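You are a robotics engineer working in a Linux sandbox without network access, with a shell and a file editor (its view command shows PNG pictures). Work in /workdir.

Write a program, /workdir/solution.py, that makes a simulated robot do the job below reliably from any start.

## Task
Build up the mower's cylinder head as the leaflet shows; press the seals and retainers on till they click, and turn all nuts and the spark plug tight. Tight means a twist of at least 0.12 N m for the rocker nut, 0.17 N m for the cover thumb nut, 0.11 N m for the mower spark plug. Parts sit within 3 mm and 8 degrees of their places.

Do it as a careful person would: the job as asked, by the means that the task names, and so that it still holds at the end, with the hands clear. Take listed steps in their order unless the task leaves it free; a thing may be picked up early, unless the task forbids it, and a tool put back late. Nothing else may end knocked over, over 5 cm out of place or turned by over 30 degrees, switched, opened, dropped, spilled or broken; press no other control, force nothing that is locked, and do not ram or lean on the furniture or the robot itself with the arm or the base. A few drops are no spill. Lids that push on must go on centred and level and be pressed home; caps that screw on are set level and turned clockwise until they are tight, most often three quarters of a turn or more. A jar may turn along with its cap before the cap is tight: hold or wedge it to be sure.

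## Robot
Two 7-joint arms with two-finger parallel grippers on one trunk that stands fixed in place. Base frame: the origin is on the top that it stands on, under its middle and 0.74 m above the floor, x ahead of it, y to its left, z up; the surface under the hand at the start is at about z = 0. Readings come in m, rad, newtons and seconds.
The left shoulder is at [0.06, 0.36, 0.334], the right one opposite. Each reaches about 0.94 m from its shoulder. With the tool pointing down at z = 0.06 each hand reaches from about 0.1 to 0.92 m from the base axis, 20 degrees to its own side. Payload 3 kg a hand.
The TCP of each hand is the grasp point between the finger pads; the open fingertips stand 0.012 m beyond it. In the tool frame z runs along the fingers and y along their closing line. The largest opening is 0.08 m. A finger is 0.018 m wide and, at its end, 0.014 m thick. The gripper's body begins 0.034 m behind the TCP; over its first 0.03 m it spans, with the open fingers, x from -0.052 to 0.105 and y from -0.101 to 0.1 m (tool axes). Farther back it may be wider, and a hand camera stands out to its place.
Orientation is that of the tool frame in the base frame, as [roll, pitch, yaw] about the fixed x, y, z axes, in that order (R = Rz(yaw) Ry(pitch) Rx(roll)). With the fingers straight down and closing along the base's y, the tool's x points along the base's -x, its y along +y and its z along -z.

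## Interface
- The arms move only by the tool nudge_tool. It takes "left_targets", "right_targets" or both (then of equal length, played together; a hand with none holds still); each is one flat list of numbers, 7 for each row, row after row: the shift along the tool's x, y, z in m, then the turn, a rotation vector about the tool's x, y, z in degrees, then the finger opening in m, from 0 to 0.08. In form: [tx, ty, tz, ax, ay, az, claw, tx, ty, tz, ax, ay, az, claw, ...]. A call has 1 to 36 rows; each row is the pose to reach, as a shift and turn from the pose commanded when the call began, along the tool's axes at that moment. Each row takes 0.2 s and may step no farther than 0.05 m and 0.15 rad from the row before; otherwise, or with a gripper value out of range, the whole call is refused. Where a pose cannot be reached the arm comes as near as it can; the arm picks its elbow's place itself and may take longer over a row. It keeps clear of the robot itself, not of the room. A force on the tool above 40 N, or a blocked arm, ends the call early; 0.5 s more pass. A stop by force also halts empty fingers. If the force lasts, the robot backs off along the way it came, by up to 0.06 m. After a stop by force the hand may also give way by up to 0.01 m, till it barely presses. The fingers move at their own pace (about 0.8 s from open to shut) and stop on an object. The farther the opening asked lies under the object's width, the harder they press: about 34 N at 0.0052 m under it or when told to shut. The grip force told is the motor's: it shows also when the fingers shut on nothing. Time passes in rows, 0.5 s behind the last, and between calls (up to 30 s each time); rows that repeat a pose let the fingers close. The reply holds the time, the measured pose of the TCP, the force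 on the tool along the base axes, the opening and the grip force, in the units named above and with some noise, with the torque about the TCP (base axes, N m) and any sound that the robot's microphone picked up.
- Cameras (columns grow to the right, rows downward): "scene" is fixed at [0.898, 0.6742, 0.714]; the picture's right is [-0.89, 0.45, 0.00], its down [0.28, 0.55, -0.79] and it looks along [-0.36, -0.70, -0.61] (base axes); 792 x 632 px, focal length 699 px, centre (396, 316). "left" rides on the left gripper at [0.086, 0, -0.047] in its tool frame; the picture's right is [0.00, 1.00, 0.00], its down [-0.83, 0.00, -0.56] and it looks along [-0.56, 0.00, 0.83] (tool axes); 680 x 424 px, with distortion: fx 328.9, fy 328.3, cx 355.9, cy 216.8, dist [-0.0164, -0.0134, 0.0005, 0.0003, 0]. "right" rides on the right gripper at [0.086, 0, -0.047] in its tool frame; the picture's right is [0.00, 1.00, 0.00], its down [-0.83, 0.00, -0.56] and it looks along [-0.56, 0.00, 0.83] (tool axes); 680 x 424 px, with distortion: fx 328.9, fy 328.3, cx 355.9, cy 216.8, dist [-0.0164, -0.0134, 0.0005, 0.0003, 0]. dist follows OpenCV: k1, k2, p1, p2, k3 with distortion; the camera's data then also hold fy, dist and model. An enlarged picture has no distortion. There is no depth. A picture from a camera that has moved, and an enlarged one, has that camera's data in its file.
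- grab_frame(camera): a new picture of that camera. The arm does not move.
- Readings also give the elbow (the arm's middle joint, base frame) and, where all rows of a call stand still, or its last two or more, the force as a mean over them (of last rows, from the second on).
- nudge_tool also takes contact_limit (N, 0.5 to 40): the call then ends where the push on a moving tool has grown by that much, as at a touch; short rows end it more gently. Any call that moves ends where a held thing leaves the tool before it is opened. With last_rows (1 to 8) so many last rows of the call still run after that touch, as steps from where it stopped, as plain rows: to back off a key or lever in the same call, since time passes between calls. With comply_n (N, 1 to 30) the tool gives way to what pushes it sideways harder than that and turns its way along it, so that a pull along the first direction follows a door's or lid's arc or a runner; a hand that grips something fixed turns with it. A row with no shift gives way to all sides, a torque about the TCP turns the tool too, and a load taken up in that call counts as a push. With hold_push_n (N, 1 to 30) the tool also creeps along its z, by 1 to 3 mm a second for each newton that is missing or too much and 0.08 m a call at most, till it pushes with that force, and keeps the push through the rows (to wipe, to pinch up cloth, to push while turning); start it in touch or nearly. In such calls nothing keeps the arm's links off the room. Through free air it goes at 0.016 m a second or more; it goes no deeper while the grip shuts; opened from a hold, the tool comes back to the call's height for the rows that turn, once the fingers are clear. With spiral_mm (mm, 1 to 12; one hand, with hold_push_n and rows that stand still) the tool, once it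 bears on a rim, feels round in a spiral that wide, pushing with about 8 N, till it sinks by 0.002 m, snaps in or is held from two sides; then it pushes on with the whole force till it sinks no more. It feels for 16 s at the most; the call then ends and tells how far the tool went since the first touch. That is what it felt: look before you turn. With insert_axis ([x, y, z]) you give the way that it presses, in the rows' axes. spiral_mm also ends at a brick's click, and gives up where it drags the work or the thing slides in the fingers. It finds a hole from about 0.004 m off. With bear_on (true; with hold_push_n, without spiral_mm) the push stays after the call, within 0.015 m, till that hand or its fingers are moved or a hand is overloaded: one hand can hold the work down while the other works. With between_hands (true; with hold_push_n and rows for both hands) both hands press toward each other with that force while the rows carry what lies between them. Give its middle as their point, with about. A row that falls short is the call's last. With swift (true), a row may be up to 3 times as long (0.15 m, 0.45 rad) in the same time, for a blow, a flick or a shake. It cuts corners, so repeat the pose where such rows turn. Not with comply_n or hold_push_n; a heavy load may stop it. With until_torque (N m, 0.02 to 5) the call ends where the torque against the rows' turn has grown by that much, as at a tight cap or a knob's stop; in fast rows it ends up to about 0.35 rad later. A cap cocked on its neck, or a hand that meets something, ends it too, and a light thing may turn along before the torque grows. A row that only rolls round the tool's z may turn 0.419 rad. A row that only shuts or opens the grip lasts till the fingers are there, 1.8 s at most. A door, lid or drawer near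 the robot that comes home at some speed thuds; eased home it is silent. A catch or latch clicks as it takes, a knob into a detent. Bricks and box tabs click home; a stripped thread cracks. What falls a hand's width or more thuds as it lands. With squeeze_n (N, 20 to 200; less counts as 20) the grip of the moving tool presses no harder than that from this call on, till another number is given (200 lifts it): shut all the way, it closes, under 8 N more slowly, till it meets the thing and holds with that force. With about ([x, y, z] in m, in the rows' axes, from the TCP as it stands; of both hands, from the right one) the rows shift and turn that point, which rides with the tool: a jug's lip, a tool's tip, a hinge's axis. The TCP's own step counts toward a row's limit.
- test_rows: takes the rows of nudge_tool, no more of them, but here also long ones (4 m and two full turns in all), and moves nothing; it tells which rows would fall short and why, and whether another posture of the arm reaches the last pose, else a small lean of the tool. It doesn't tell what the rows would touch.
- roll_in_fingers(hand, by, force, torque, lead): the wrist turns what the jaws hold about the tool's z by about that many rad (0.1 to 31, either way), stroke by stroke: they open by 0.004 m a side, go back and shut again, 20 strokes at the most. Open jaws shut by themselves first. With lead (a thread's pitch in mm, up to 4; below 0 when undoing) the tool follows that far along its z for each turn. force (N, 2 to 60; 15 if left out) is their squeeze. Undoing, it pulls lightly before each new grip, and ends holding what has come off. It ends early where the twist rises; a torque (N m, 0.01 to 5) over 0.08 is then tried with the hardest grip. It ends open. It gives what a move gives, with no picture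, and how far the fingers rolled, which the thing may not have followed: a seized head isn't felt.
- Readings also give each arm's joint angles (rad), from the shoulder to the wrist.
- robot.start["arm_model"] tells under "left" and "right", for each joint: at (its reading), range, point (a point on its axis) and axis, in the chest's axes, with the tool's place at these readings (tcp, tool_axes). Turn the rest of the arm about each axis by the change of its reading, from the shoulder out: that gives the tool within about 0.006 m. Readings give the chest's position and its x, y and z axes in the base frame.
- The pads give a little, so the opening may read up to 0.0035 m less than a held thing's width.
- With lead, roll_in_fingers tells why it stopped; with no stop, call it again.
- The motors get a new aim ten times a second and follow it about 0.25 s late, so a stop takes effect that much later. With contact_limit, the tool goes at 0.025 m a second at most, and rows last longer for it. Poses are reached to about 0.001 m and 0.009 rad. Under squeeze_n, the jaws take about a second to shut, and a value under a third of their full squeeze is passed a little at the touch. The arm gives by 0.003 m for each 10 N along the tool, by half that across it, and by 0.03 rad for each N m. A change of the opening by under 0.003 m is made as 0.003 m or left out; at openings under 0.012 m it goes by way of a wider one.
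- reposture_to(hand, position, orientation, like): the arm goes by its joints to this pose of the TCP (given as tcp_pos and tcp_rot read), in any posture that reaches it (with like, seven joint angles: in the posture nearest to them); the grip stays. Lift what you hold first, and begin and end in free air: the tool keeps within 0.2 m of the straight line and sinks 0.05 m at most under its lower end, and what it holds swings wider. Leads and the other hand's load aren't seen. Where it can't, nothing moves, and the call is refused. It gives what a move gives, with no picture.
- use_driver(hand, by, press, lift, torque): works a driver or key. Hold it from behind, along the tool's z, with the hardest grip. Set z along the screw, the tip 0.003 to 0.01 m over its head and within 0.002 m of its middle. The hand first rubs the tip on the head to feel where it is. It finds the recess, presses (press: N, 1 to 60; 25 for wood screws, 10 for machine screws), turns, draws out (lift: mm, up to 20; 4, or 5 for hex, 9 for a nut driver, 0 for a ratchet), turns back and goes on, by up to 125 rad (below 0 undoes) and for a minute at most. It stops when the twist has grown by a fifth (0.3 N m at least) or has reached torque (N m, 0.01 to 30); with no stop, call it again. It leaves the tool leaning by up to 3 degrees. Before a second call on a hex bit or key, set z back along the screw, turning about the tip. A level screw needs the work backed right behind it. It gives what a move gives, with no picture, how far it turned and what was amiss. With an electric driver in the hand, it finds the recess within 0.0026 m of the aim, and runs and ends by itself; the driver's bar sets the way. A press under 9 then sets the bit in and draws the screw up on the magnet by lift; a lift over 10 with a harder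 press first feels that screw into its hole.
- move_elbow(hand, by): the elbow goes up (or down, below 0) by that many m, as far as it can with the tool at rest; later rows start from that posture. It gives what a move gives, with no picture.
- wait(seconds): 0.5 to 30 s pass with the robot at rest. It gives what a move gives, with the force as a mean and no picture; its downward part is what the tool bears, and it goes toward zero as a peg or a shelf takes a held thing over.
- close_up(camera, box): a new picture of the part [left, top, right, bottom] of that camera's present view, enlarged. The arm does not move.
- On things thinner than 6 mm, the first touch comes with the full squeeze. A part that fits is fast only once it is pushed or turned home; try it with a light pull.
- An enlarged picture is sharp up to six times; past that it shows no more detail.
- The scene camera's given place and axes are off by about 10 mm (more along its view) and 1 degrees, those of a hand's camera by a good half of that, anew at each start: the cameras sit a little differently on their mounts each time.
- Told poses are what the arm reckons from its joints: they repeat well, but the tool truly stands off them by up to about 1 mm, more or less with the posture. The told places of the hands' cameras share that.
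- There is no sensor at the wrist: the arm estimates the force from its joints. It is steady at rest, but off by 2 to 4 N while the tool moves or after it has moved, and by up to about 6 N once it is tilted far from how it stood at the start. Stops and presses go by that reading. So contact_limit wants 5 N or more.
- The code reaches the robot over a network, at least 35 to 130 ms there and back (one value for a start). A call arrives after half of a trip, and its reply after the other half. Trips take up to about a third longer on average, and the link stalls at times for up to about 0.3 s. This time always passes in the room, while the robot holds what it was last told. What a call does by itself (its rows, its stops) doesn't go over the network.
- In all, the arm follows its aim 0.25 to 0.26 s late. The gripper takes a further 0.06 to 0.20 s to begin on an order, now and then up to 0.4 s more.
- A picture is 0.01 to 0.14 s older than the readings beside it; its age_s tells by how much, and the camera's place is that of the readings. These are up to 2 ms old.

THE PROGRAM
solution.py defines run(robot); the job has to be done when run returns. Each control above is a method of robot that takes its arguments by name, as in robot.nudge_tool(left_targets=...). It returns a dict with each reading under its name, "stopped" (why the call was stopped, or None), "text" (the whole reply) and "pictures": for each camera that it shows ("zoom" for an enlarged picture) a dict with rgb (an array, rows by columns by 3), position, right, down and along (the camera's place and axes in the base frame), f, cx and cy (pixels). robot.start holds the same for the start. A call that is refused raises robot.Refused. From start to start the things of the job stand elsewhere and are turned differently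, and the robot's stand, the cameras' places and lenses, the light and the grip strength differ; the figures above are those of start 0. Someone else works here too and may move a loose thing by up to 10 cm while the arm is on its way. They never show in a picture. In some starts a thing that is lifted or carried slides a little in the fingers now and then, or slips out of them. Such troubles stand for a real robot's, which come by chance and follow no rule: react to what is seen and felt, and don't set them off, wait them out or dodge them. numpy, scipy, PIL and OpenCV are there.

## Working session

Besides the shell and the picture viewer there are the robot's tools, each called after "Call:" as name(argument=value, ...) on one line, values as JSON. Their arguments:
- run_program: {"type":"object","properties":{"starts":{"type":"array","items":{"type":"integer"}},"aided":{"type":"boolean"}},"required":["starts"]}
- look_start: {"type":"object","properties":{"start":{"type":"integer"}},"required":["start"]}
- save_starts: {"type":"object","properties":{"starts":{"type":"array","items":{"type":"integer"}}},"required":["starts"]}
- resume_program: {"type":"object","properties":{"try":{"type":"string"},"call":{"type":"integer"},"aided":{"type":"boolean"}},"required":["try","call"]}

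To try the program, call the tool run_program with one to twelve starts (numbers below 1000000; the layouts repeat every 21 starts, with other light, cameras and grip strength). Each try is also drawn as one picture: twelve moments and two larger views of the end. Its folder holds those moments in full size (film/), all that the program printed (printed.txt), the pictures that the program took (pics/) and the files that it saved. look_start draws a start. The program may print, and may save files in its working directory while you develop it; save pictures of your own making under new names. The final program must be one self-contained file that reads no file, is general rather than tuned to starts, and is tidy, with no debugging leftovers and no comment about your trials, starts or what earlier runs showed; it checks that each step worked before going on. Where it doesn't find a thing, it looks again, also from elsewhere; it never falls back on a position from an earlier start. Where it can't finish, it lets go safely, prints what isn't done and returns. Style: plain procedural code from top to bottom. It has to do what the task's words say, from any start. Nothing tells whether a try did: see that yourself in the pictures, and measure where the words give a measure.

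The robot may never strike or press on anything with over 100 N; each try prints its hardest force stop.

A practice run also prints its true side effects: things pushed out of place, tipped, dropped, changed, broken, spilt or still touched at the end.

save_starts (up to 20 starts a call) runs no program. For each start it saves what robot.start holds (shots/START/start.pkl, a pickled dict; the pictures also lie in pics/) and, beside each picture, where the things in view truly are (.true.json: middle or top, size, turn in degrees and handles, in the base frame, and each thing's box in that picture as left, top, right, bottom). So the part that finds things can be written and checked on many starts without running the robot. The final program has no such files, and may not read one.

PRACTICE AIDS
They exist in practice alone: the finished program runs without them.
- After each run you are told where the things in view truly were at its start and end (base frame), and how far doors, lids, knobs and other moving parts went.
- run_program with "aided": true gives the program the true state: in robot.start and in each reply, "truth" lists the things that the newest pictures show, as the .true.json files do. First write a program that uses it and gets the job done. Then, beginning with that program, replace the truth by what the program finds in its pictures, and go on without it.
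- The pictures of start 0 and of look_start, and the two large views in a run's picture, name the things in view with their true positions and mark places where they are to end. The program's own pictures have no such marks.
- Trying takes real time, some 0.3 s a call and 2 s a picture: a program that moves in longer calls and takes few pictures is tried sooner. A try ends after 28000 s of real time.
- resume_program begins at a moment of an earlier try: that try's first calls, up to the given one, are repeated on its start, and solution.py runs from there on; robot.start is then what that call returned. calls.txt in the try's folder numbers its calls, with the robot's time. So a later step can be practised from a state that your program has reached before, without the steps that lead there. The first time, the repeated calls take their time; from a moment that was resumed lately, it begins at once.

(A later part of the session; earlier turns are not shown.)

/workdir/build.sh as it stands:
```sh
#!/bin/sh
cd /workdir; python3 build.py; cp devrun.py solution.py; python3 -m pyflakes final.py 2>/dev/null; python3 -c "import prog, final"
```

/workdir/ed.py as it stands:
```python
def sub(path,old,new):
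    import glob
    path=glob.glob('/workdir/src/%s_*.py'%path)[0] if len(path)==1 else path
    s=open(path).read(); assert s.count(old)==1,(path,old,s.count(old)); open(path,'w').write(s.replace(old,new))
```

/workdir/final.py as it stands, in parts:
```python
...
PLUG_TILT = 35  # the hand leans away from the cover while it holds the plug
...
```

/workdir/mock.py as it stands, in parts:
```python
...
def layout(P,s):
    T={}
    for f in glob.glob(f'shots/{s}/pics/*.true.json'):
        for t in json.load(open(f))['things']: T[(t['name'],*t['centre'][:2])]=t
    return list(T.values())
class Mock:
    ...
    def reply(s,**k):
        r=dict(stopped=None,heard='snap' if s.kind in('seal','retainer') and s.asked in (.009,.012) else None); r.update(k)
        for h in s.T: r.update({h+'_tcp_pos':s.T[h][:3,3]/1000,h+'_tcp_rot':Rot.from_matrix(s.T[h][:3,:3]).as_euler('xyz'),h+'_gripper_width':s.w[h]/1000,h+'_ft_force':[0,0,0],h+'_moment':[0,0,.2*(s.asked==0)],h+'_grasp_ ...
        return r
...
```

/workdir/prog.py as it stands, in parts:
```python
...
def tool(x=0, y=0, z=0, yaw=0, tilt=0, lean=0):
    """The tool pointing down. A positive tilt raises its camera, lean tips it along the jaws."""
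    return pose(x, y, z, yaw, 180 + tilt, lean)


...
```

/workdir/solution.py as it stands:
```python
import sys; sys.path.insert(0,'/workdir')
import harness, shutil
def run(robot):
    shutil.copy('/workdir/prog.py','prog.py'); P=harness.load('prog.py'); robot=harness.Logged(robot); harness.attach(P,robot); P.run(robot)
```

```bash
cd /workdir; sed -i 's/s.asked in (.009,.012)/round(s.asked*1000) in (9,12)/' mock.py; python3 mock.py - 0 1 2 3 4 5 6 7 8 9 10 11 12 13 14 15 16 17 18 19 2>&1 | grep -v "is built up" | cut -c1-330
```

```text
Traceback (most recent call last):
  File "/workdir/mock.py", line 63, in <module>
    try: go(int(s),'v' in sys.argv[1],'c' in sys.argv[1])
         ~~^^^^^^^^^^^^^^^^^^^^^^^^^^^^^^^^^^^^^^^^^^^^^^
  File "/workdir/mock.py", line 57, in go
    t=time.process_time(); P.run(m); print(s,'calls',m.n,'clock',round(m.clock),'cpu',round(time.process_time()-t),[[harness.fmt(x) for x in e] for e in ev],sorted(set(m.low))[:12])
                           ~~~~~^^^
  File "/workdir/prog.py", line 1443, in run
    survey()
    ~~~~~~^^
  File "/workdir/mock.py", line 52, in survey
    R=sorted([np.array(t['centre'])*1000 for t in L if t['name']=='pushrod'],key=lambda c:c[1]); d=(R[1]-R[0])/norm(R[1]-R[0]); c=R[0]+49.5*d
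                                                                                                    ~^^^
IndexError: list index out of range
0 calls 349 clock 871 cpu 2 [] []
1 calls 358 clock 881 cpu 2 [['make room', 'cover', 'right'], ['put down', 'cover', '[605.0 -385.0 0.0]']] []
2 calls 382 clock 932 cpu 15 [['make room', 'spring', 'left'], ['put down', 'spring', '[455.0 190.0 0.0]'], ['make room', 'rocker nut', 'left'], ['put down', 'rocker nut', '[380.0 265.0 0.0]'], ['make room', 'cover', 'right'], ['put down', 'cover', '[605.0 190.0 0.0]']] []
3 calls 361 clock 899 cpu 4 [['make room', 'cover', 'right'], ['put down', 'cover', '[605.0 -385.0 0.0]']] []
4 calls 349 clock 875 cpu 2 [] []
5 calls 370 clock 898 cpu 58 [['make room', 'seal', 'left'], ['put down', 'seal', '[430.0 190.0 0.0]'], ['make room', 'cover', 'right'], ['put down', 'cover', '[605.0 -385.0 0.0]']] []
6 calls 349 clock 874 cpu 1 [] []
7 calls 361 clock 887 cpu 2 [['make room', 'cover', 'right'], ['put down', 'cover', '[605.0 -210.0 0.0]']] []
8 calls 349 clock 873 cpu 2 [] []
9 calls 349 clock 881 cpu 4 [] []
10 calls 358 clock 884 cpu 2 [['make room', 'cover', 'right'], ['put down', 'cover', '[605.0 -385.0 0.0]']] []
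11 calls 349 clock 877 cpu 3 [] []
12 calls 361 clock 895 cpu 3 [['make room', 'cover', 'right'], ['put down', 'cover', '[605.0 -460.0 0.0]']] []
13 calls 361 clock 894 cpu 32 [['make room', 'seal', 'left'], ['put down', 'seal', '[580.0 15.0 0.0]']] []
14 calls 373 clock 917 cpu 22 [['make room', 'plate', 'left'], ['put down', 'plate', '[605.0 15.0 0.0]'], ['make room', 'thumb nut', 'right'], ['put down', 'thumb nut', '[555.0 -185.0 0.0]']] []
15 calls 358 clock 878 cpu 3 [['make room', 'cover', 'right'], ['put down', 'cover', '[605.0 -285.0 0.0]']] []
16 calls 352 clock 885 cpu 3 [] []
17 calls 352 clock 880 cpu 3 [] []
19 calls 358 clock 889 cpu 26 [['make room', 'spring', 'left'], ['put down', 'spring', '[530.0 90.0 0.0]']] []
```

```bash
cd /workdir; python3 - <<'E'
from ed import sub
sub('e',"""    if kind == 'cover':
        return [(tool(z=height, yaw=yaw), abs(abs(yaw) - 90) / 10) for yaw in yaws]
    tilts = {'pushrod': (0, 10, 20, 30, 40), 'plug': (PLUG_TILT, PLUG_TILT + 8)}.get(kind, (0,))
    return [(tool(z=height, yaw=yaw, tilt=tilt), (tilt - tilts[0]) / 5) for yaw in yaws for tilt in tilts]
""","""    tilts = {'pushrod': (0, 10, 20, 30, 40), 'cover': (0, 8, 16, 24), 'plug': (PLUG_TILT, PLUG_TILT + 8)}.get(kind, (0,))
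    return [(tool(z=height, yaw=yaw, tilt=tilt), (tilt - tilts[0]) / 5 + (kind == 'cover') * abs(abs(yaw) - 90) / 20)
            for yaw in yaws for tilt in tilts]
""")
import mock,harness,numpy as np
for s in range(20):
    L=mock.layout(None,s); print(s,[(round(t['centre'][0]*1000),round(t['centre'][1]*1000),round(np.hypot(t['centre'][0]*1000-60,t['centre'][1]*1000+360))) for t in L if t['name']=='rocker cover'],end=' ')
E
./build.sh; echo; python3 mock.py - 1 2 3 5 7 10 12 15 2>&1 | grep -v "is built up" | cut -c1-330;  python3 mock.py v 2 9 15 | grep "plan \(push\|gask\|cover\|plug\)"
```

```text
0 [(598, -407, 540)] 1 [(567, -257, 517)] 2 [(597, -269, 545)] 3 [(585, -260, 534)] 4 [(623, -340, 563)] 5 [(584, -302, 527)] 6 [(595, -373, 535)] 7 [(577, -292, 521)] 8 [(583, -407, 525)] 9 [(581, -405, 523)] 10 [(574, -328, 515)] 11 [(583, -391, 524)] 12 [(573, -371, 513)] 13 [(587, -418, 530)] 14 [(598, -275, 545)] 15 [(579, -212, 540)] 16 [(605, -394, 546)] 17 [(569, -419, 512)] 18 [(560, -331, 501)] 19 [(591, -368, 531)] 
1 calls 358 clock 881 cpu 2 [['make room', 'cover', 'right'], ['put down', 'cover', '[605.0 -385.0 0.0]']] []
2 calls 382 clock 932 cpu 16 [['make room', 'spring', 'left'], ['put down', 'spring', '[455.0 190.0 0.0]'], ['make room', 'rocker nut', 'left'], ['put down', 'rocker nut', '[380.0 265.0 0.0]'], ['make room', 'cover', 'right'], ['put down', 'cover', '[605.0 190.0 0.0]']] []
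3 calls 361 clock 899 cpu 4 [['make room', 'cover', 'right'], ['put down', 'cover', '[605.0 -385.0 0.0]']] []
5 calls 370 clock 898 cpu 59 [['make room', 'seal', 'left'], ['put down', 'seal', '[430.0 190.0 0.0]'], ['make room', 'cover', 'right'], ['put down', 'cover', '[605.0 -385.0 0.0]']] []
7 calls 361 clock 887 cpu 3 [['make room', 'cover', 'right'], ['put down', 'cover', '[605.0 -210.0 0.0]']] []
10 calls 358 clock 884 cpu 2 [['make room', 'cover', 'right'], ['put down', 'cover', '[605.0 -385.0 0.0]']] []
12 calls 361 clock 895 cpu 3 [['make room', 'cover', 'right'], ['put down', 'cover', '[605.0 -460.0 0.0]']] []
15 calls 358 clock 878 cpu 3 [['make room', 'cover', 'right'], ['put down', 'cover', '[605.0 -285.0 0.0]']] []
111 194 plan pushrod -24.78 30.00 18.30
122 213 plan pushrod 5.22 40.00 18.30
240 513 plan gasket 100.00 0.00 23.90
250 533 plan cover 104.00 0.00 38.20
330 762 plan plug -54.78 35.00 25
100 167 plan pushrod -71.61 0.00 18.30
111 187 plan pushrod -71.61 0.00 18.30
207 456 plan gasket 108.00 10.00 23.90
217 476 plan cover 92.00 0.00 38.20
298 710 plan plug -91.61 35.00 25
99 158 plan pushrod -42.82 30.00 18.30
110 176 plan pushrod -32.82 20.00 18.30
217 461 plan gasket 90.00 0.00 23.90
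227 480 plan cover 72.00 0.00 38.20
307 709 plan plug -32.82 35.00 25
```

```bash
cd /workdir; python3 mock.py v 1 | grep -B3 -A4 "make room" | cut -c1-150; python3 - <<'E'
import mock
for s in (1,3,5,7): print([(t['name'][:6],round(t['centre'][0]*1000),round(t['centre'][1]*1000),t['yaw']) for t in mock.layout(None,s) if t['centre'][1]<-.03 and 'nut' in t['name'] or 'cover' in t['name'] or 'gasket' in t['name']])
E
```

```text
203 437 resists True 
204 438 DONE rocker nut 
204 438 STEP gasket right 0 0 90
206 443 make room cover right
208 448 both [0.0 0.0 0.0] [567.0 -257.0 0.0]
211 452 shut cover 25.20 0 [-0.0 0.0 0.0]
212 453 put down cover [605.0 -385.0 0.0]
217 462 plan gasket 96.00 0.00 23.90
--
354 875 flats [20.50 21.50 22.50] 
355 876 DONE plug 
The cylinder head is built up.
1 calls 358 clock 881 cpu 2 [['make room', 'cover', 'right'], ['put down', 'cover', '[605.0 -385.0 0.0]']] []
[('cork g', 408, -306, 96.0), ('rocker', 567, -257, 89.0), ('cover ', 620, -108, 93.0)]
[('cork g', 410, -270, 90.0), ('rocker', 585, -260, 115.0), ('cover ', 548, -67, 62.0)]
[('cork g', 407, -235, 77.0), ('rocker', 584, -302, 78.0), ('cover ', 620, -136, 105.0)]
[('cork g', 419, -314, 95.0), ('rocker', 577, -292, 89.0), ('cover ', 648, -41, 94.0)]
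```

```bash
cd /workdir; ls; cat src/a_geometry.py src/b_motion.py
```

```text
__pycache__
brief.py
build.py
build.sh
cal.pkl
cal0.py
cal1.py
cal2.py
calls.py
chat.py
cstat.py
dev.py
devrun.py
dims.py
ed.py
exp1.py
exprun.py
final.py
geo.py
harness.py
kin.py
mock.py
mont.py
pics
pr.sh
prog.py
raw.py
runs
shots
showfit.py
showlog.py
slides.py
solution.py
src
src_v1
start0
swiv.py
t1.py
t2.py
t3.py
t4.py
t5.py
vis.py
yawtrack.py
"""Builds up the mower's cylinder head as the leaflet shows.

Lengths are in mm and angles in degrees. A pose is a 4 x 4 matrix, in the base frame unless
named otherwise. Each thing is described once, as a stack of convex slabs; that gives its
outline for the cameras as well as the room that the gripper has to leave it.
"""
import cv2
import numpy as np
from numpy.linalg import inv, norm
from scipy.spatial.transform import Rotation

HANDS = ('left', 'right')
SIDE = {'left': 1, 'right': -1}
TIP = 12  # the fingertips stand this far beyond the TCP
DECK = 85  # height of the head's deck over the table

state = {}


class Trouble(Exception):
    """A step did not work."""


# ---------------------------------------------------------------- poses and shapes

def pose(x=0, y=0, z=0, yaw=0, pitch=0, roll=0):
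    frame = np.eye(4)
    frame[:3, :3] = Rotation.from_euler('xyz', [roll, pitch, yaw], degrees=True).as_matrix()
    frame[:3, 3] = x, y, z
    return frame


def tool(x=0, y=0, z=0, yaw=0, tilt=0, lean=0):
    """The tool pointing down. A positive tilt raises its camera, lean tips it along the jaws."""
    return pose(x, y, z, yaw, 180 + tilt, lean)


def small(step):
    """The pose of a shift and a rotation vector."""
    frame = np.eye(4)
    frame[:3, :3] = cv2.Rodrigues(np.radians(step[3:6]))[0]
    frame[:3, 3] = step[:3]
    return frame


def raised(frame, height):
    return pose(z=height) @ frame


def apply(frame, points):
    return np.asarray(points) @ frame[:3, :3].T + frame[:3, 3]


def place_of(frame):
    return frame[:3, 3]


def turn_of(frame):
    return Rotation.from_matrix(frame[:3, :3]).as_rotvec(degrees=True)


def yaw_of(frame):
    return np.degrees(np.arctan2(-frame[0, 1], frame[1, 1]))


def angle_between(one, other):
    """The angle between the z axes of two poses."""
    return np.degrees(np.arccos(np.clip(one[:3, 2] @ other[:3, 2], -1, 1)))


def alike(one, other, shift, turn):
    return norm(place_of(one) - place_of(other)) < shift and norm(turn_of(inv(one) @ other)) < turn


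def wrap(angle):
    return (angle + 180) % 360 - 180


def box(x0, x1, y0, y1):
    return [(x1, y0), (x1, y1), (x0, y1), (x0, y0)]


def contour(corners, radius):
    """Points and normals round the hull of discs at the corners, which run counter-clockwise."""
    corners = np.array(corners, float)
    along = np.roll(corners, -1, 0) - corners
    facing = np.arctan2(-along[:, 0], along[:, 1])
    points, angles = [], []
    for i, corner in enumerate(corners):
        sweep = (facing[i] - facing[i - 1]) % (2 * np.pi) or 2 * np.pi
        count = int(np.ceil(sweep / (0.131 if radius > 2 else 0.8)))
        length = int(np.ceil(norm(along[i]) / (4 if norm(along[i]) > 15 else 2)))
        angles += list(facing[i - 1] + sweep * (np.arange(count) + 0.5) / count)
        angles += [facing[i]] * length
        points += [corner] * count + [corner + along[i] * (k + 0.5) / length for k in range(length)]
    normals = np.stack([np.cos(angles), np.sin(angles)], 1)
    return np.array(points) + radius * normals, normals


def slab(corners, radius, bottom, top, edges='outline', bevel=0.0):
    """An upright convex prism. Of its edges the cameras use 'outline', 'top', 'sides' or 'none'."""
    points, normals = contour(corners, radius)
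    straight = (norm(normals - np.roll(normals, 1, 0), axis=1) < 1e-9)
    walls = np.unique(np.vstack([normals[straight], normals[::2]]).round(6), axis=0)
    planes = [(*wall, 0, -(np.array(corners) @ wall).max() - radius) for wall in walls]
    return dict(points=points, normals=normals, bottom=bottom, top=top, edges=edges, bevel=bevel,
                planes=np.array(planes + [(0, 0, 1, -top), (0, 0, -1, bottom)]))


def hole(corners, radius, top, far_radius=None, far_top=None):
    """A hole, which shows its upper rim on the near side and maybe a lower one on the far side."""
    points, normals = contour(corners, radius)
    return dict(points=points, normals=normals, top=top, edges='hole',
                far_points=points + normals * ((far_radius or radius) - radius),
                far_top=top if far_top is None else far_top)


def solids(shape):
    return [piece for piece in shape if piece['edges'] != 'hole']


AXIS = [(0, 0)]
HEXAGON = [(48, -46), (48, 46), (0, 80), (-48, 46), (-48, -46), (0, -80)]
ROCKER = [(-36, -3), (-30, -5.2), (0, -10), (25, -7.3), (29, -5.3), (31.3, -2), (31.3, 2), (29, 5.3),
          (25, 7.3), (0, 10), (-30, 5.2), (-36, 3)]
SPANNER_FLATS = [(11.9 * np.cos(angle), 11.9 * np.sin(angle)) for angle in np.radians(range(0, 360, 60))]
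BOTH = (1, -1)

SHAPES = {
    'seal': [slab(AXIS, 7.2, 6.9, 12, bevel=0.3), slab(AXIS, 7.5, 0, 6.9, 'sides'), hole(AXIS, 3.2, 12)],
    'spring': [slab(AXIS, 12.2, 2.5, 30, bevel=2.5), hole(AXIS, 9, 28)],
    'retainer': [slab(AXIS, 12.46, 3.8, 10.5, bevel=1), slab(AXIS, 8.5, 0, 3.8, 'none'),
                 hole(AXIS, 4.74, 10.5, 3.22, 9)],
    'plate': [slab(box(-13.8, 13.8, -29.8, 29.8), 8.1, 0, 2.7),
              slab(box(-14.5, 14.5, -2, 2), 0.8, 2.7, 18.5, 'top')]
    + [hole([(-12, 26 * s)], 6.1, 2.7, far_top=0.5) for s in BOTH]
    + [hole([(12, 26 * s)], 4.55, 2.7, far_top=0.5) for s in BOTH],
    'pushrod': [slab(AXIS, 3, 0, 94, bevel=1)],
    'rocker': [slab(ROCKER, 1, 5.9, 15.5), slab([(24, 0)], 6, 0, 19, 'none'), hole(AXIS, 3.35, 15.5)],
    'rocker nut': [slab(AXIS, 8.6, 0, 15, 'top'), hole(AXIS, 3.2, 15)],
    'gasket': [slab(HEXAGON, 12, 0, 4), hole(box(-47.8, 47.8, -45.8, 45.8), 0.1, 4, far_top=0)]
    + [hole([(0, 80 * s)], 3.65, 4) for s in BOTH],
    'cover': [slab(HEXAGON, 12, 0, 4), slab(box(-36.6, 36.6, -35.1, 35.1), 10.9, 4, 75, 'top', 3.5),
              slab(box(-42, 42, -40, 40), 11, 4, 30, 'none'), slab(AXIS, 11, 75, 91, 'none'),
              slab(AXIS, 12.6, 91, 97, 'top', 0.6)] + [hole([(0, 80 * s)], 3.7, 4) for s in BOTH],
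    'thumb nut': [slab(AXIS, 11.3, 21, 32, bevel=1.5), slab(AXIS, 7.95, 0, 21)],
    'plug': [slab(SPANNER_FLATS, 0.1, 19.5, 29.5, 'top'), slab(AXIS, 3.1, 62, 68, bevel=1)]
    + [slab(AXIS, radius, bottom, top, 'sides') for radius, bottom, top in (
        (7, 0, 12), (9.5, 12, 19.5), (6.6, 29.5, 38), (5.9, 38, 48), (5.5, 48, 62))],
    'rack': [slab(box(-23, 23, -70, 70), 1, 0, 40, 'top')],
    'board': [slab(box(-66, 66, -62, 62), 0.1, 0, 5, 'none')]
    + [slab(box(-66, 66, 52.5 * s - 4, 52.5 * s + 4), 0.1, 5, 16, 'none') for s in BOTH],
    'leaflet': [slab(box(-297, 0, -209, 209), 0.1, -130, 0, 'top')],
    'head': [slab(HEXAGON, 12, -10, 0, 'top'), slab(box(-46, 46, -48, 48), 12, -DECK, -10, 'none'),
             slab([(94, 0), (55, 6), (55, -6)], 17, -DECK, -24.6, 'none'), hole([(94, 0)], 7.7, -24.6),
             slab(box(-57, 106, -92, 92), 8, -DECK, -76, 'none')]
    + [slab([(u, 86 * s)], 10, -76, -68, 'none') for u in (-51, 100) for s in BOTH]
    + [piece for s in BOTH for piece in (
        slab([(-30, 26 * s)], 5.4, 3, 12, 'sides'), slab([(-30, 26 * s)], 3, 12, 44, 'sides'),
        slab([(0, 26 * s)], 5, 0, 44, 'sides'), slab([(0, 26 * s)], 3, 44, 61, 'none'),
        slab([(0, 80 * s)], 3, 0, 17, 'none'), hole([(24, 26 * s)], 3.7, 0))],
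}


def fingers(opening):
    """Both fingers, in the tool frame."""
    steps = ((9, 15, -6, TIP), (10.5, 21, -20, -6), (10.5, 26, -34, -20))
    return [slab(box(-width, width, *sorted((s * opening / 2, s * (opening / 2 + thick)))), 0.1, z0, z1)
            for s in BOTH for width, thick, z0, z1 in steps]


def skin(shape, spacing=4):
    """Points all over the walls and the upper faces of a shape's slabs."""
    found = []
    for piece in solids(shape):
        low, high = piece['points'].min(0), piece['points'].max(0)
        grid = np.mgrid[low[0]:high[0]:spacing, low[1]:high[1]:spacing].reshape(2, -1).T
        walls = piece['planes'][:-2]
        found.append(at_height(grid[(grid @ walls[:, :2].T + walls[:, 3]).max(1) < 0], piece['top']))
        count = int(np.ceil((piece['top'] - piece['bottom']) / 8)) + 1
        found += [at_height(piece['points'], z) for z in np.linspace(piece['bottom'], piece['top'], count)]
    return np.vstack(found)


def at_height(points, height):
    return np.column_stack([points, np.broadcast_to(height, len(points))])


PALM = skin([slab(box(-12, 12, -92, 92), 9, -110, -34), slab(box(-52, -20, -21, 21), 0.1, -80, -45),
             slab(box(68, 105, -22, 22), 0.1, -95, -44), slab(AXIS, 52, -210, -110)])


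def hidden(points, eye, shape, frame):
    """Which of the points a shape hides from the eye."""
    back = inv(frame)
    points, eye = apply(back, points), apply(back, eye)
    covered = np.zeros(len(points), bool)
    for piece in solids(shape):
        planes = piece['planes']
        here = points @ planes[:, :3].T + planes[:, 3] + 0.4
        there = planes[:, :3] @ eye + planes[:, 3] + 0.4
        crossing = here / np.where(np.abs(here - there) < 1e-9, 1e-9, here - there)
        enter = np.where(here > 0, np.where(there < here, crossing, 2), 0).max(1)
        leave = np.where((there > 0) & (there > here), crossing, 1).min(1)
        covered |= (enter < leave) & (enter < 1)
    return covered


def clearance(points, things):
    """How far the points stay from the things, with all that lies under an upright one counted in."""
    least = 30.0
    low, high = points.min(0) - 30, points.max(0) + 30
    for thing in things:
        frame = thing['pose']
        for piece in solids(SHAPES[thing['kind']]):
            rims = apply(frame, np.vstack([at_height(piece['points'], piece[z]) for z in ('top', 'bottom')]))
            near, far = rims.min(0), rims.max(0)
            if (far < low).any() or (near > high).any():
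                continue
            close = points[(points < far + least).all(1) & (points[:, :2] > near[:2] - least).all(1)]
            if len(close):
                planes = piece['planes'][:-1] if frame[2, 2] > 0.9 else piece['planes']
                gaps = apply(inv(frame), close) @ planes[:, :3].T + planes[:, 3]
                least = max(0.0, min(least, gaps.max(1).min()))
    return least




# ---------------------------------------------------------------- moving the arms

def act(name, **arguments):
    try:
        reply = getattr(state['robot'], name)(**arguments)
    except state['robot'].Refused as refusal:
        raise Trouble('%s was refused: %s' % (name, refusal))
    state.update({key: value for key, value in reply.items() if key.startswith(HANDS)})
    state['clicked'] |= 'snap' in str(reply.get('heard'))
    if reply.get('heard') or reply.get('stopped') and 'contact_limit' not in arguments: note('  !', name, reply.get('heard'), reply.get('stopped'))  #dev
    return reply


def tcp(hand):
    return pose(*np.multiply(state[hand + '_tcp_pos'], 1000), *np.degrees(state[hand + '_tcp_rot'])[::-1])


def width(hand):
    return state[hand + '_gripper_width'] * 1000


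def shoulder(hand):
    return np.array([60, 360 * SIDE[hand], 334])


def bearing(hand, frame):
    x, y, _ = place_of(frame) - shoulder(hand)
    return np.degrees(np.arctan2(y, x))


def inward(hand, frame):
    """The direction across the tool, in its own axes, in which the arm leaves the wrist."""
    across = apply(inv(frame), shoulder(hand) + [0, 0, 100]) * [1, 1, 0]
    return across / norm(across)


def wrist_roll(hand, frame):
    """About how far the last joint stands from the middle of its range."""
    x, y, _ = inward(hand, frame)
    return wrap(np.degrees(np.arctan2(y, x)) + 45 * SIDE[hand])


def sixth_joint(hand, frame):
    return apply(frame, 88 * inward(hand, frame) - [0, 0, 210])


def stretch(hand, frame):
    """How far the arm has to reach from its shoulder."""
    return norm(sixth_joint(hand, frame) - shoulder(hand))


def reachable(hand, frame):
    """Whether the wrist's range, the arm's length and the fold of its elbow allow a pose."""
    fold = norm((sixth_joint(hand, frame) - shoulder(hand))[:2])
    return abs(wrist_roll(hand, frame)) < 140 and stretch(hand, frame) < 697 and fold > 230


def play_rows(hand, rows, **options):
    """Runs rows of shift, turn and opening, as nudge_tool takes them but in mm."""
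    state['opening'][hand] = rows[-1][6]
    scaled = np.array(rows, float) * [0.001, 0.001, 0.001, 1, 1, 1, 0.001]
    return act('nudge_tool', **{hand + '_targets': scaled.ravel().tolist()}, **options)


def play(hand, poses, openings=None, **options):
    back = inv(tcp(hand))
    openings = np.broadcast_to(state['opening'][hand] if openings is None else openings, len(poses))
    return play_rows(hand, [[*place_of(back @ goal), *turn_of(back @ goal), opening]
                            for goal, opening in zip(poses, openings)], **options)


def jaws(hand, opening):
    return play_rows(hand, [[0, 0, 0, 0, 0, 0, opening]])


def line(hand, start, goal, step=45):
    """Poses from start to goal, turning about the vertical the way round that the wrist allows."""
    spin = wrist_roll(hand, goal) - wrist_roll(hand, start) + wrap(bearing(hand, goal) - bearing(hand, start))
    spin += wrap(yaw_of(goal) - yaw_of(start) - spin)
    rest = turn_of(inv(pose(yaw=spin) @ start) @ goal)
    shift = place_of(goal) - place_of(start)
    count = int(max(1, np.ceil(norm(shift) / step), np.ceil((abs(spin) + norm(rest)) / 8)))
    poses = []
    for share in np.arange(1, count + 1) / count:
        poses.append(pose(yaw=spin * share) @ start @ small([0, 0, 0, *(rest * share)]))
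        poses[-1][:3, 3] = place_of(start) + shift * share
    return poses


def follow(hand, poses, openings=None, **options):
    """Goes through any number of poses. Tells whether it was stopped on the way."""
    openings = np.broadcast_to(state['opening'][hand] if openings is None else openings, len(poses))
    while poses:
        back = inv(tcp(hand))
        count = next((i for i, p in enumerate(poses) if i == 36 or i and norm(turn_of(back @ p)) > 165), len(poses))
        if play(hand, poses[:count], openings[:count], **options)['stopped']:
            return True
        poses, openings = poses[count:], openings[count:]
    return False


def move(hand, goal, step=45, **options):
    return follow(hand, line(hand, tcp(hand), goal, step), **options)


def feel(hand, goal, limit=6):
    """Moves slowly to a pose. Tells whether something was met on the way."""
    return move(hand, goal, max(5, norm(place_of(goal) - place_of(tcp(hand))) / 34), contact_limit=limit)


def settle(hand, goal, tolerance=0.7):
    for _ in range(2):
        if not alike(tcp(hand), goal, tolerance, 0.5):
            follow(hand, line(hand, tcp(hand), goal) + [goal])


def travel(hand, goal, opening=None, height=230):
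    """Goes up, across in front of the leaflet and down to a pose. The jaws move once they are up."""
    start = tcp(hand)
    way = [raised(start, max(0, height - start[2, 3])), raised(goal, max(0, height - goal[2, 3]))]
    if norm(place_of(goal)[:2] - place_of(start)[:2]) > 100 and min(way[0][2, 3], way[1][2, 3]) < 320:
        way[1:1] = [pose(x=410 - end[0, 3]) @ end for end in way if end[0, 3] < 400]
    legs = [line(hand, begin, end) if not np.allclose(begin, end) else []
            for begin, end in zip([start] + way, way + [goal])]
    poses = sum(legs, []) + [goal]
    before = state['opening'][hand]
    openings = [before if opening is None or index < len(legs[0]) else opening for index in range(len(poses))]
    if follow(hand, poses, openings) or not alike(tcp(hand), goal, 6, 4):
        raise Trouble('the %s arm did not get to its place' % hand)


def raise_elbow(hand):
    """Brings the elbow back up if it has swung out to the side."""
    side = np.cross(sixth_joint(hand, tcp(hand)) - shoulder(hand), [0, 0, 1])
    if abs((np.multiply(state[hand + '_elbow'], 1000) - shoulder(hand)) @ side) > 100 * norm(side):
        before = state[hand + '_elbow']  #dev
        act('move_elbow', hand=hand, by=0.2)
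        note('elbow', before, state[hand + '_elbow'])  #dev


def park(hand):
    rest = tool(450, 430 * SIDE[hand], 340)
    if alike(tcp(hand), rest, 20, 10):
        return
    try:
        travel(hand, rest, height=260)
    except Trouble:
        if tcp(hand)[2, 3] < 250:
            raise
        act('reposture_to', hand=hand, position=(place_of(rest) / 1000).tolist(), orientation=[np.pi, 0, np.pi],
            like=state['robot'].start[hand + '_joint angles'])
    raise_elbow(hand)


def other_hand(hand):
    return 'right' if hand == 'left' else 'left'


def use(hand):
    """Gives one hand the room by parking the other."""
    park(other_hand(hand))
```

```bash
cd /workdir; cat src/e_fetch.py
```

```text
# ---------------------------------------------------------------- taking parts

# grip: height of the TCP over the part's foot. width: what the jaws read on it. The others are heights
# of the foot over the deck: where it can first touch, where the hand gets it, and where it belongs.
PARTS = {
    'seal': dict(grip=14, width=13.6, entry=44, rest=8, seat=6),
    'spring': dict(grip=30, width=23.6, entry=44, rest=2, seat=0),
    'retainer': dict(grip=14.5, width=23.3, entry=44, rest=28.5, seat=27),
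    'plate': dict(grip=22, width=5.2, entry=61, rest=9.5, seat=0),
    'pushrod': dict(grip=87, width=5.3, entry=3, rest=-49.5, seat=-50.5),
    'rocker': dict(grip=14, width=20.6, entry=61, rest=39, seat=39),
    'rocker nut': dict(grip=14, width=16.7, entry=61, rest=60, seat=54),
    'gasket': dict(grip=12.5, width=10.9, entry=20, rest=23, seat=0),
    'cover': dict(grip=93, width=25.2, entry=69, rest=4, seat=4),
    'thumb nut': dict(grip=32, width=21.5, entry=17, rest=15, seat=8),
    'plug': dict(grip=48, width=12, entry=-24.6, rest=-29.3, seat=-35.3),
}
TURNED = ('plate', 'rocker', 'gasket', 'cover')  # parts whose turn about the vertical matters
PLUG_TILT = 35  # the hand leans away from the cover while it holds the plug


def grips(kind, awkward):
    """Tool poses in a part's frame, each with a cost. Awkward ones only serve to move it aside."""
    height = PARTS[kind]['grip']
    yaws = (0, 180) if kind in ('plate', 'rocker') else range(-180, 180, 10)
    if kind == 'gasket':
        return [(tool(54 * strip, along, height - 12 - lean / 8, 90 * s, lean=-lean * strip * s) @ pose(z=-12),
                 abs(along) / 4 + 2 * (strip != s) + lean)
                for strip in BOTH for s in BOTH for along in (0, 12, -12, 24, -24) for lean in (0, 5, 10, 15, 25)]
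    if awkward:
        return [(tool(z=max(height, 16) - 7 + rise, yaw=yaw, tilt=tilt) @ pose(aside, 0, -7),
                 abs(tilt) / 8 + abs(aside) + rise)
                for yaw in yaws for tilt in (0, 15, -15, 30, -30, 45) for aside in (0, 4, -4) for rise in (0, 2, 4)]
    if kind == 'plate':
        return [(tool(4, 0, height, yaw), 0) for yaw in yaws]  # off the middle, to pass the posts
    tilts = {'pushrod': (0, 10, 20, 30, 40), 'cover': (0, 8, 16, 24), 'plug': (PLUG_TILT, PLUG_TILT + 8)}.get(kind, (0,))
    return [(tool(z=height, yaw=yaw, tilt=tilt), (tilt - tilts[0]) / 5 + (kind == 'cover') * abs(abs(yaw) - 90) / 20)
            for yaw in yaws for tilt in tilts]


def gripper_room(frame, opening, things):
    """How far the open gripper at a pose stays from things; nothing if it would be on the table."""
    points = apply(frame, np.vstack([skin(fingers(opening)), PALM]))
    return clearance(points, things) * (points[:, 2].min() > 0.3)


def plan_grip(hand, thing, awkward=False, apart=()):
    """The best way to take a thing: the tool's pose in its frame and the opening, or None."""
    kind, frame = thing['kind'], thing['pose']
    others = [other for other in obstacles(hand, thing, *apart)
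              if (distance(other, thing) < 320 or other['kind'] == 'leaflet')
              and not (other['kind'] == 'board' and kind == 'gasket')]
    options = [(cost + abs(wrist_roll(hand, frame @ grip)) / 60, grip) for grip, cost in grips(kind, awkward)
               if reachable(hand, frame @ grip)]
    best, least = None, np.inf
    for cost, grip in sorted(options, key=lambda option: option[0]):
        for margin, extra in ((13, 0), (7, 3)):
            if cost + extra < least:
                opening = PARTS[kind]['width'] + margin
                gap = gripper_room(raised(frame @ grip, max(0, -frame[2, 3])), opening, others)
                if gap > (1.5 if awkward else 2.5) and cost + extra + max(0, 9 - gap) < least:
                    best, least = (grip, opening), cost + extra + max(0, 9 - gap)
    return best


def within_reach(hand, thing):
    return stretch(hand, tool(*place_of(thing['pose']) + [0, 0, PARTS[thing['kind']]['grip']])) < 690


def forget(thing):
    state['things'] = [other for other in state['things'] if other is not thing]


def look_at(hand, thing):
    """Looks at a thing from straight above. Gives it with its exact pose, or None if it is not there."""
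    kind = thing['kind']
    use(hand)
    look_down(hand, *place_of(thing['pose'])[:2] + [35 * ('socket' in thing), 0], 330)
    scan([picture(hand)])
    near = [other for other in state['things'] if other['kind'] == kind and distance(other, thing) < 30]
    if not near:
        return None
    thing = min(near, key=lambda other: distance(other, thing))
    shot = picture(hand, around(kind, thing['pose'], 12))
    spread = (2, 2, 0.3, *[1.5 * ('socket' in thing)] * 2, 8 if kind == 'plug' else 3 * (kind in TURNED))
    fits = [fit([shot], kind, thing['pose'] @ pose(yaw=turn), spread, 6, others=obstacles(hand, thing))
            for turn in {'plate': (0, 180), 'rocker': (0, 180), 'plug': (0, 15, 30, 45)}.get(kind, (0,))]
    frame, match = max(fits, key=lambda entry: entry[1])
    seen('above', shot, kind, frame, match, obstacles(hand, thing), thing['pose'], [f[1] for f in fits])  #dev
    if match < 0.35:
        forget(thing)
        return None
    thing.update(pose=frame, shot=shot, spread=spread)
    return thing


def carrying_height(kind):
    """A height of the TCP at which a part clears the head and all that is on it."""
    covered = any(fitted == 'cover' for fitted, _ in state['fitted'])
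    return DECK + (101 if covered else 69) + PARTS[kind]['grip'] + 18


def gripping(hand, kind):
    return state['opening'][hand] == 0 and abs(width(hand) - PARTS[kind]['width']) < 2.6


def check_grip(hand, kind):
    if not gripping(hand, kind):
        raise Trouble('the %s is not in the hand' % kind)


def close_on(hand, kind, goal):
    """Lowers the open fingers round a part and shuts them."""
    move(hand, raised(goal, 28))
    if feel(hand, goal, 8) and feel(hand, goal, 8) and not alike(tcp(hand), goal, 2, 2):
        raise Trouble('something is in the way of the %s' % kind)
    settle(hand, goal)
    if not alike(tcp(hand), goal, 2.5, 2):
        raise Trouble('the hand does not get down to the %s' % kind)
    jaws(hand, 0)
    note('shut', kind, width(hand), state[hand + '_grasp_force'], place_of(inv(goal) @ tcp(hand)))  #dev
    check_grip(hand, kind)


def take(hand, thing, grip, opening):
    """Takes a thing that was just looked at and lifts it. It is then the load."""
    kind, frame, others = thing['kind'], thing['pose'], obstacles(hand, thing)
    travel(hand, raised(frame @ grip, 50), opening, carrying_height('thumb nut'))
    shot = picture(hand, around(kind, frame, 10))
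    if 'shot' in thing and (in_view(shot, frame, others) or 'socket' in thing):
        there, match = fit([shot], kind, frame, thing['spread'], 4, others=others)
        seen('before', shot, kind, there, match, others, frame)  #dev
        if match < 0.35 or norm(place_of(there) - place_of(frame)) > (6 if 'socket' in thing else 4):
            raise Trouble('the %s is no longer where it was' % kind)
        frame = fit([thing['shot'], shot], kind, frame, np.add(thing['spread'], [0, 0, 1, 0, 0, 0]), 2, others=others)[0]
        note('both', place_of(frame) - place_of(thing['pose']), place_of(frame))  #dev
    close_on(hand, kind, frame @ grip)
    held = inv(tcp(hand)) @ frame
    held[1, 3] = inv(grip)[1, 3]
    state['load'] = dict(kind=kind, hand=hand, held=held, origin=thing)
    forget(thing)
    if 'socket' in thing:
        state['sockets'].remove(thing['socket'])
    state['fixed'] += [other for other in state['things'] if other['kind'] == 'board' and kind == 'gasket']
    move(hand, raised(tcp(hand), 45), step=15)
    look_in_hand()


def look_in_hand():
    """Looks how the load lies in the fingers, and takes note if it has moved in them."""
    kind, hand, held = (state['load'][key] for key in ('kind', 'hand', 'held'))
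    check_grip(hand, kind)
    shot = picture(hand, around(kind, tcp(hand) @ held, 12))
    pivot, guess, others = shot['tool'] @ pose(z=6), shot['tool'] @ held, fixtures(hand)
    spread = np.array([0.5, 0.5, 1, 0.5, 1.5, 1.5 * (kind in TURNED or kind == 'plug')])
    frame, match = fit([shot], kind, guess, spread, 3, pivot, others)
    doubtful = match < 0.5 or kind == 'gasket' or not alike(frame, guess, 2.5, 4)
    if doubtful:
        tips = ((5, 0), (-5, 0), (10, 0), (-10, 0)) if kind == 'gasket' else ()
        for roll, pitch in tips + ((0, 0), (0, 8), (0, -8)):
            start = pivot @ pose(pitch=pitch, roll=roll) @ inv(pivot) @ guess
            rival = fit([shot], kind, start, spread * [3, 1, 4, 2, 2, 1], 8, pivot, others)
            if rival[1] > match + 0.06:
                frame, match = rival
    seen('in hand', shot, kind, frame, match, others, guess, turn_of(inv(guess) @ frame))  #dev
    if match < 0.3:
        raise Trouble('the %s does not lie in the hand as it should' % kind)
    if kind == 'pushrod' or not alike(frame, guess, 2.2 if kind in ('spring', 'plug') else 1.3, 2.5):
        state['load']['held'] = inv(shot['tool']) @ frame


def free_place(next_hand, blocked):
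    """A pose on the table near the hand where it can stand its load, with room to take it again."""
    kind, hand, held = (state['load'][key] for key in ('kind', 'hand', 'held'))
    things, body, here = obstacles(hand), skin(SHAPES[kind]), dict(pose=tcp(hand) @ held)
    spots = np.mgrid[380:606:25, -475:476:25].reshape(2, -1).T + [0, state['head'][hand][1, 3]]
    for x, y in sorted(spots, key=lambda spot: norm(spot - place_of(here['pose'])[:2])):
        for turn in (0, 45, -45, 90, -90):
            frame = pose(x, y, table_height(hand), yaw_of(here['pose']) + turn)
            thing = dict(kind=kind, pose=frame)
            if (blocked and distance(thing, blocked) < distance(here, blocked) + 45
                    or not within_reach(next_hand, thing) or clearance(apply(frame, body), things) < 25):
                break
            if (reachable(hand, frame @ inv(held)) and gripper_room(raised(frame @ inv(held), 2), 40, things) > 12
                    and plan_grip(next_hand, thing)):
                return frame
    raise Trouble('there is no free place for the %s' % kind)


def put_down(next_hand, blocked=None):
    """Stands the load on the table, away from the thing that it blocked, or back in its socket."""
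    kind, hand, held, origin = (state['load'][key] for key in ('kind', 'hand', 'held', 'origin'))
    frame = origin['pose'] if 'socket' in origin else free_place(next_hand, blocked)
    note('put down', kind, place_of(frame))  #dev
    travel(hand, raised(frame, 38 if 'socket' in origin else 12) @ inv(held), height=carrying_height(kind))
    if 'socket' in origin:
        lower(frame)
        state['sockets'].append(origin['socket'])
    else:
        feel(hand, raised(frame, -2) @ inv(held))
    release(13)
    move(hand, raised(tcp(hand), 60))
    state['things'].append(dict(origin, pose=frame, sure=0.5))


def lower(goal):
    """Lowers the load to a pose, feeling for the hole where it catches. Tells whether it got there."""
    kind, hand, held = (state['load'][key] for key in ('kind', 'hand', 'held'))
    for action in ('feel', 'feel', 'spiral', 'feel', 'spiral', 'feel'):
        if action == 'feel':
            feel(hand, raised(tcp(hand), goal[2, 3] - 2 - (tcp(hand) @ held)[2, 3]))
        else:
            play_rows(hand, [[0] * 7] * 3, hold_push_n=8, spiral_mm=3, insert_axis=(-tcp(hand)[2, :3]).tolist())
        miss = place_of(tcp(hand) @ held) - place_of(goal)
        note('lowered', action, miss, state[hand + '_ft_force'])  #dev
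        check_grip(hand, kind)
        if miss[2] < 2.2:
            return True
        if norm(miss[:2]) > 2.8:
            break
    return False


def release(margin):
    load, state['load'] = state['load'], None
    jaws(load['hand'], PARTS[load['kind']]['width'] + margin)


def movers(thing, hand):
    """The parts that it helps to move if a hand can't take a thing well, the best first."""
    near = [other for other in state['things']
            if other is not thing and other['kind'] in PARTS and distance(other, thing) < 260]
    near.sort(key=lambda other: distance(other, thing))
    yield from (other for other in near if plan_grip(hand, thing, apart=[other]))
    yield thing
    yield from (other for other in near if plan_grip(hand, thing, True, [other]))


def make_room(thing, next_hand):
    """Moves a part to where a hand can take it well, or else a part that is in its way."""
    for mover in (mover for mover in movers(thing, next_hand) if mover['kind'] not in ('gasket', 'pushrod', 'plug')):
        for hand in sorted(HANDS, key=lambda hand: -SIDE[hand] * mover['pose'][1, 3]):
            if plan_grip(hand, mover, True):
                note('make room', mover['kind'], hand)  #dev
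                goal = (next_hand, None) if mover is thing else (hand, thing)
                mover = look_at(hand, mover)
                plan = mover and plan_grip(hand, mover, True)
                if plan:
                    take(hand, mover, *plan)
                    put_down(*goal)
                return
    raise Trouble('there is no way to get hold of the %s' % thing['kind'])


def fetch(hand, kind):
    """Finds a part of a kind and takes it."""
    shifts = [0, -130, 130]
    for _ in range(8):
        known = [thing for thing in state['things'] if thing['kind'] == kind]
        if not known and not shifts:
            break
        if not known:
            shift = shifts.pop(0)
            scan(overview(other_hand(hand), shift) + overview(hand, shift))
            continue
        known.sort(key=lambda thing: (plan_grip(hand, thing) is None, -SIDE[hand] * thing['pose'][1, 3]))
        thing = look_at(hand, known[0]) if within_reach(hand, known[0]) else known[0]
        if thing is not None:
            plan = within_reach(hand, thing) and 'shot' in thing and plan_grip(hand, thing)
            if plan:
                note('plan', kind, yaw_of(thing['pose'] @ plan[0]), angle_between(tool(), plan[0]), plan[1])  #dev
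                take(hand, thing, *plan)
                return
            make_room(thing, hand)
    raise Trouble('no %s is to be found' % kind)
```

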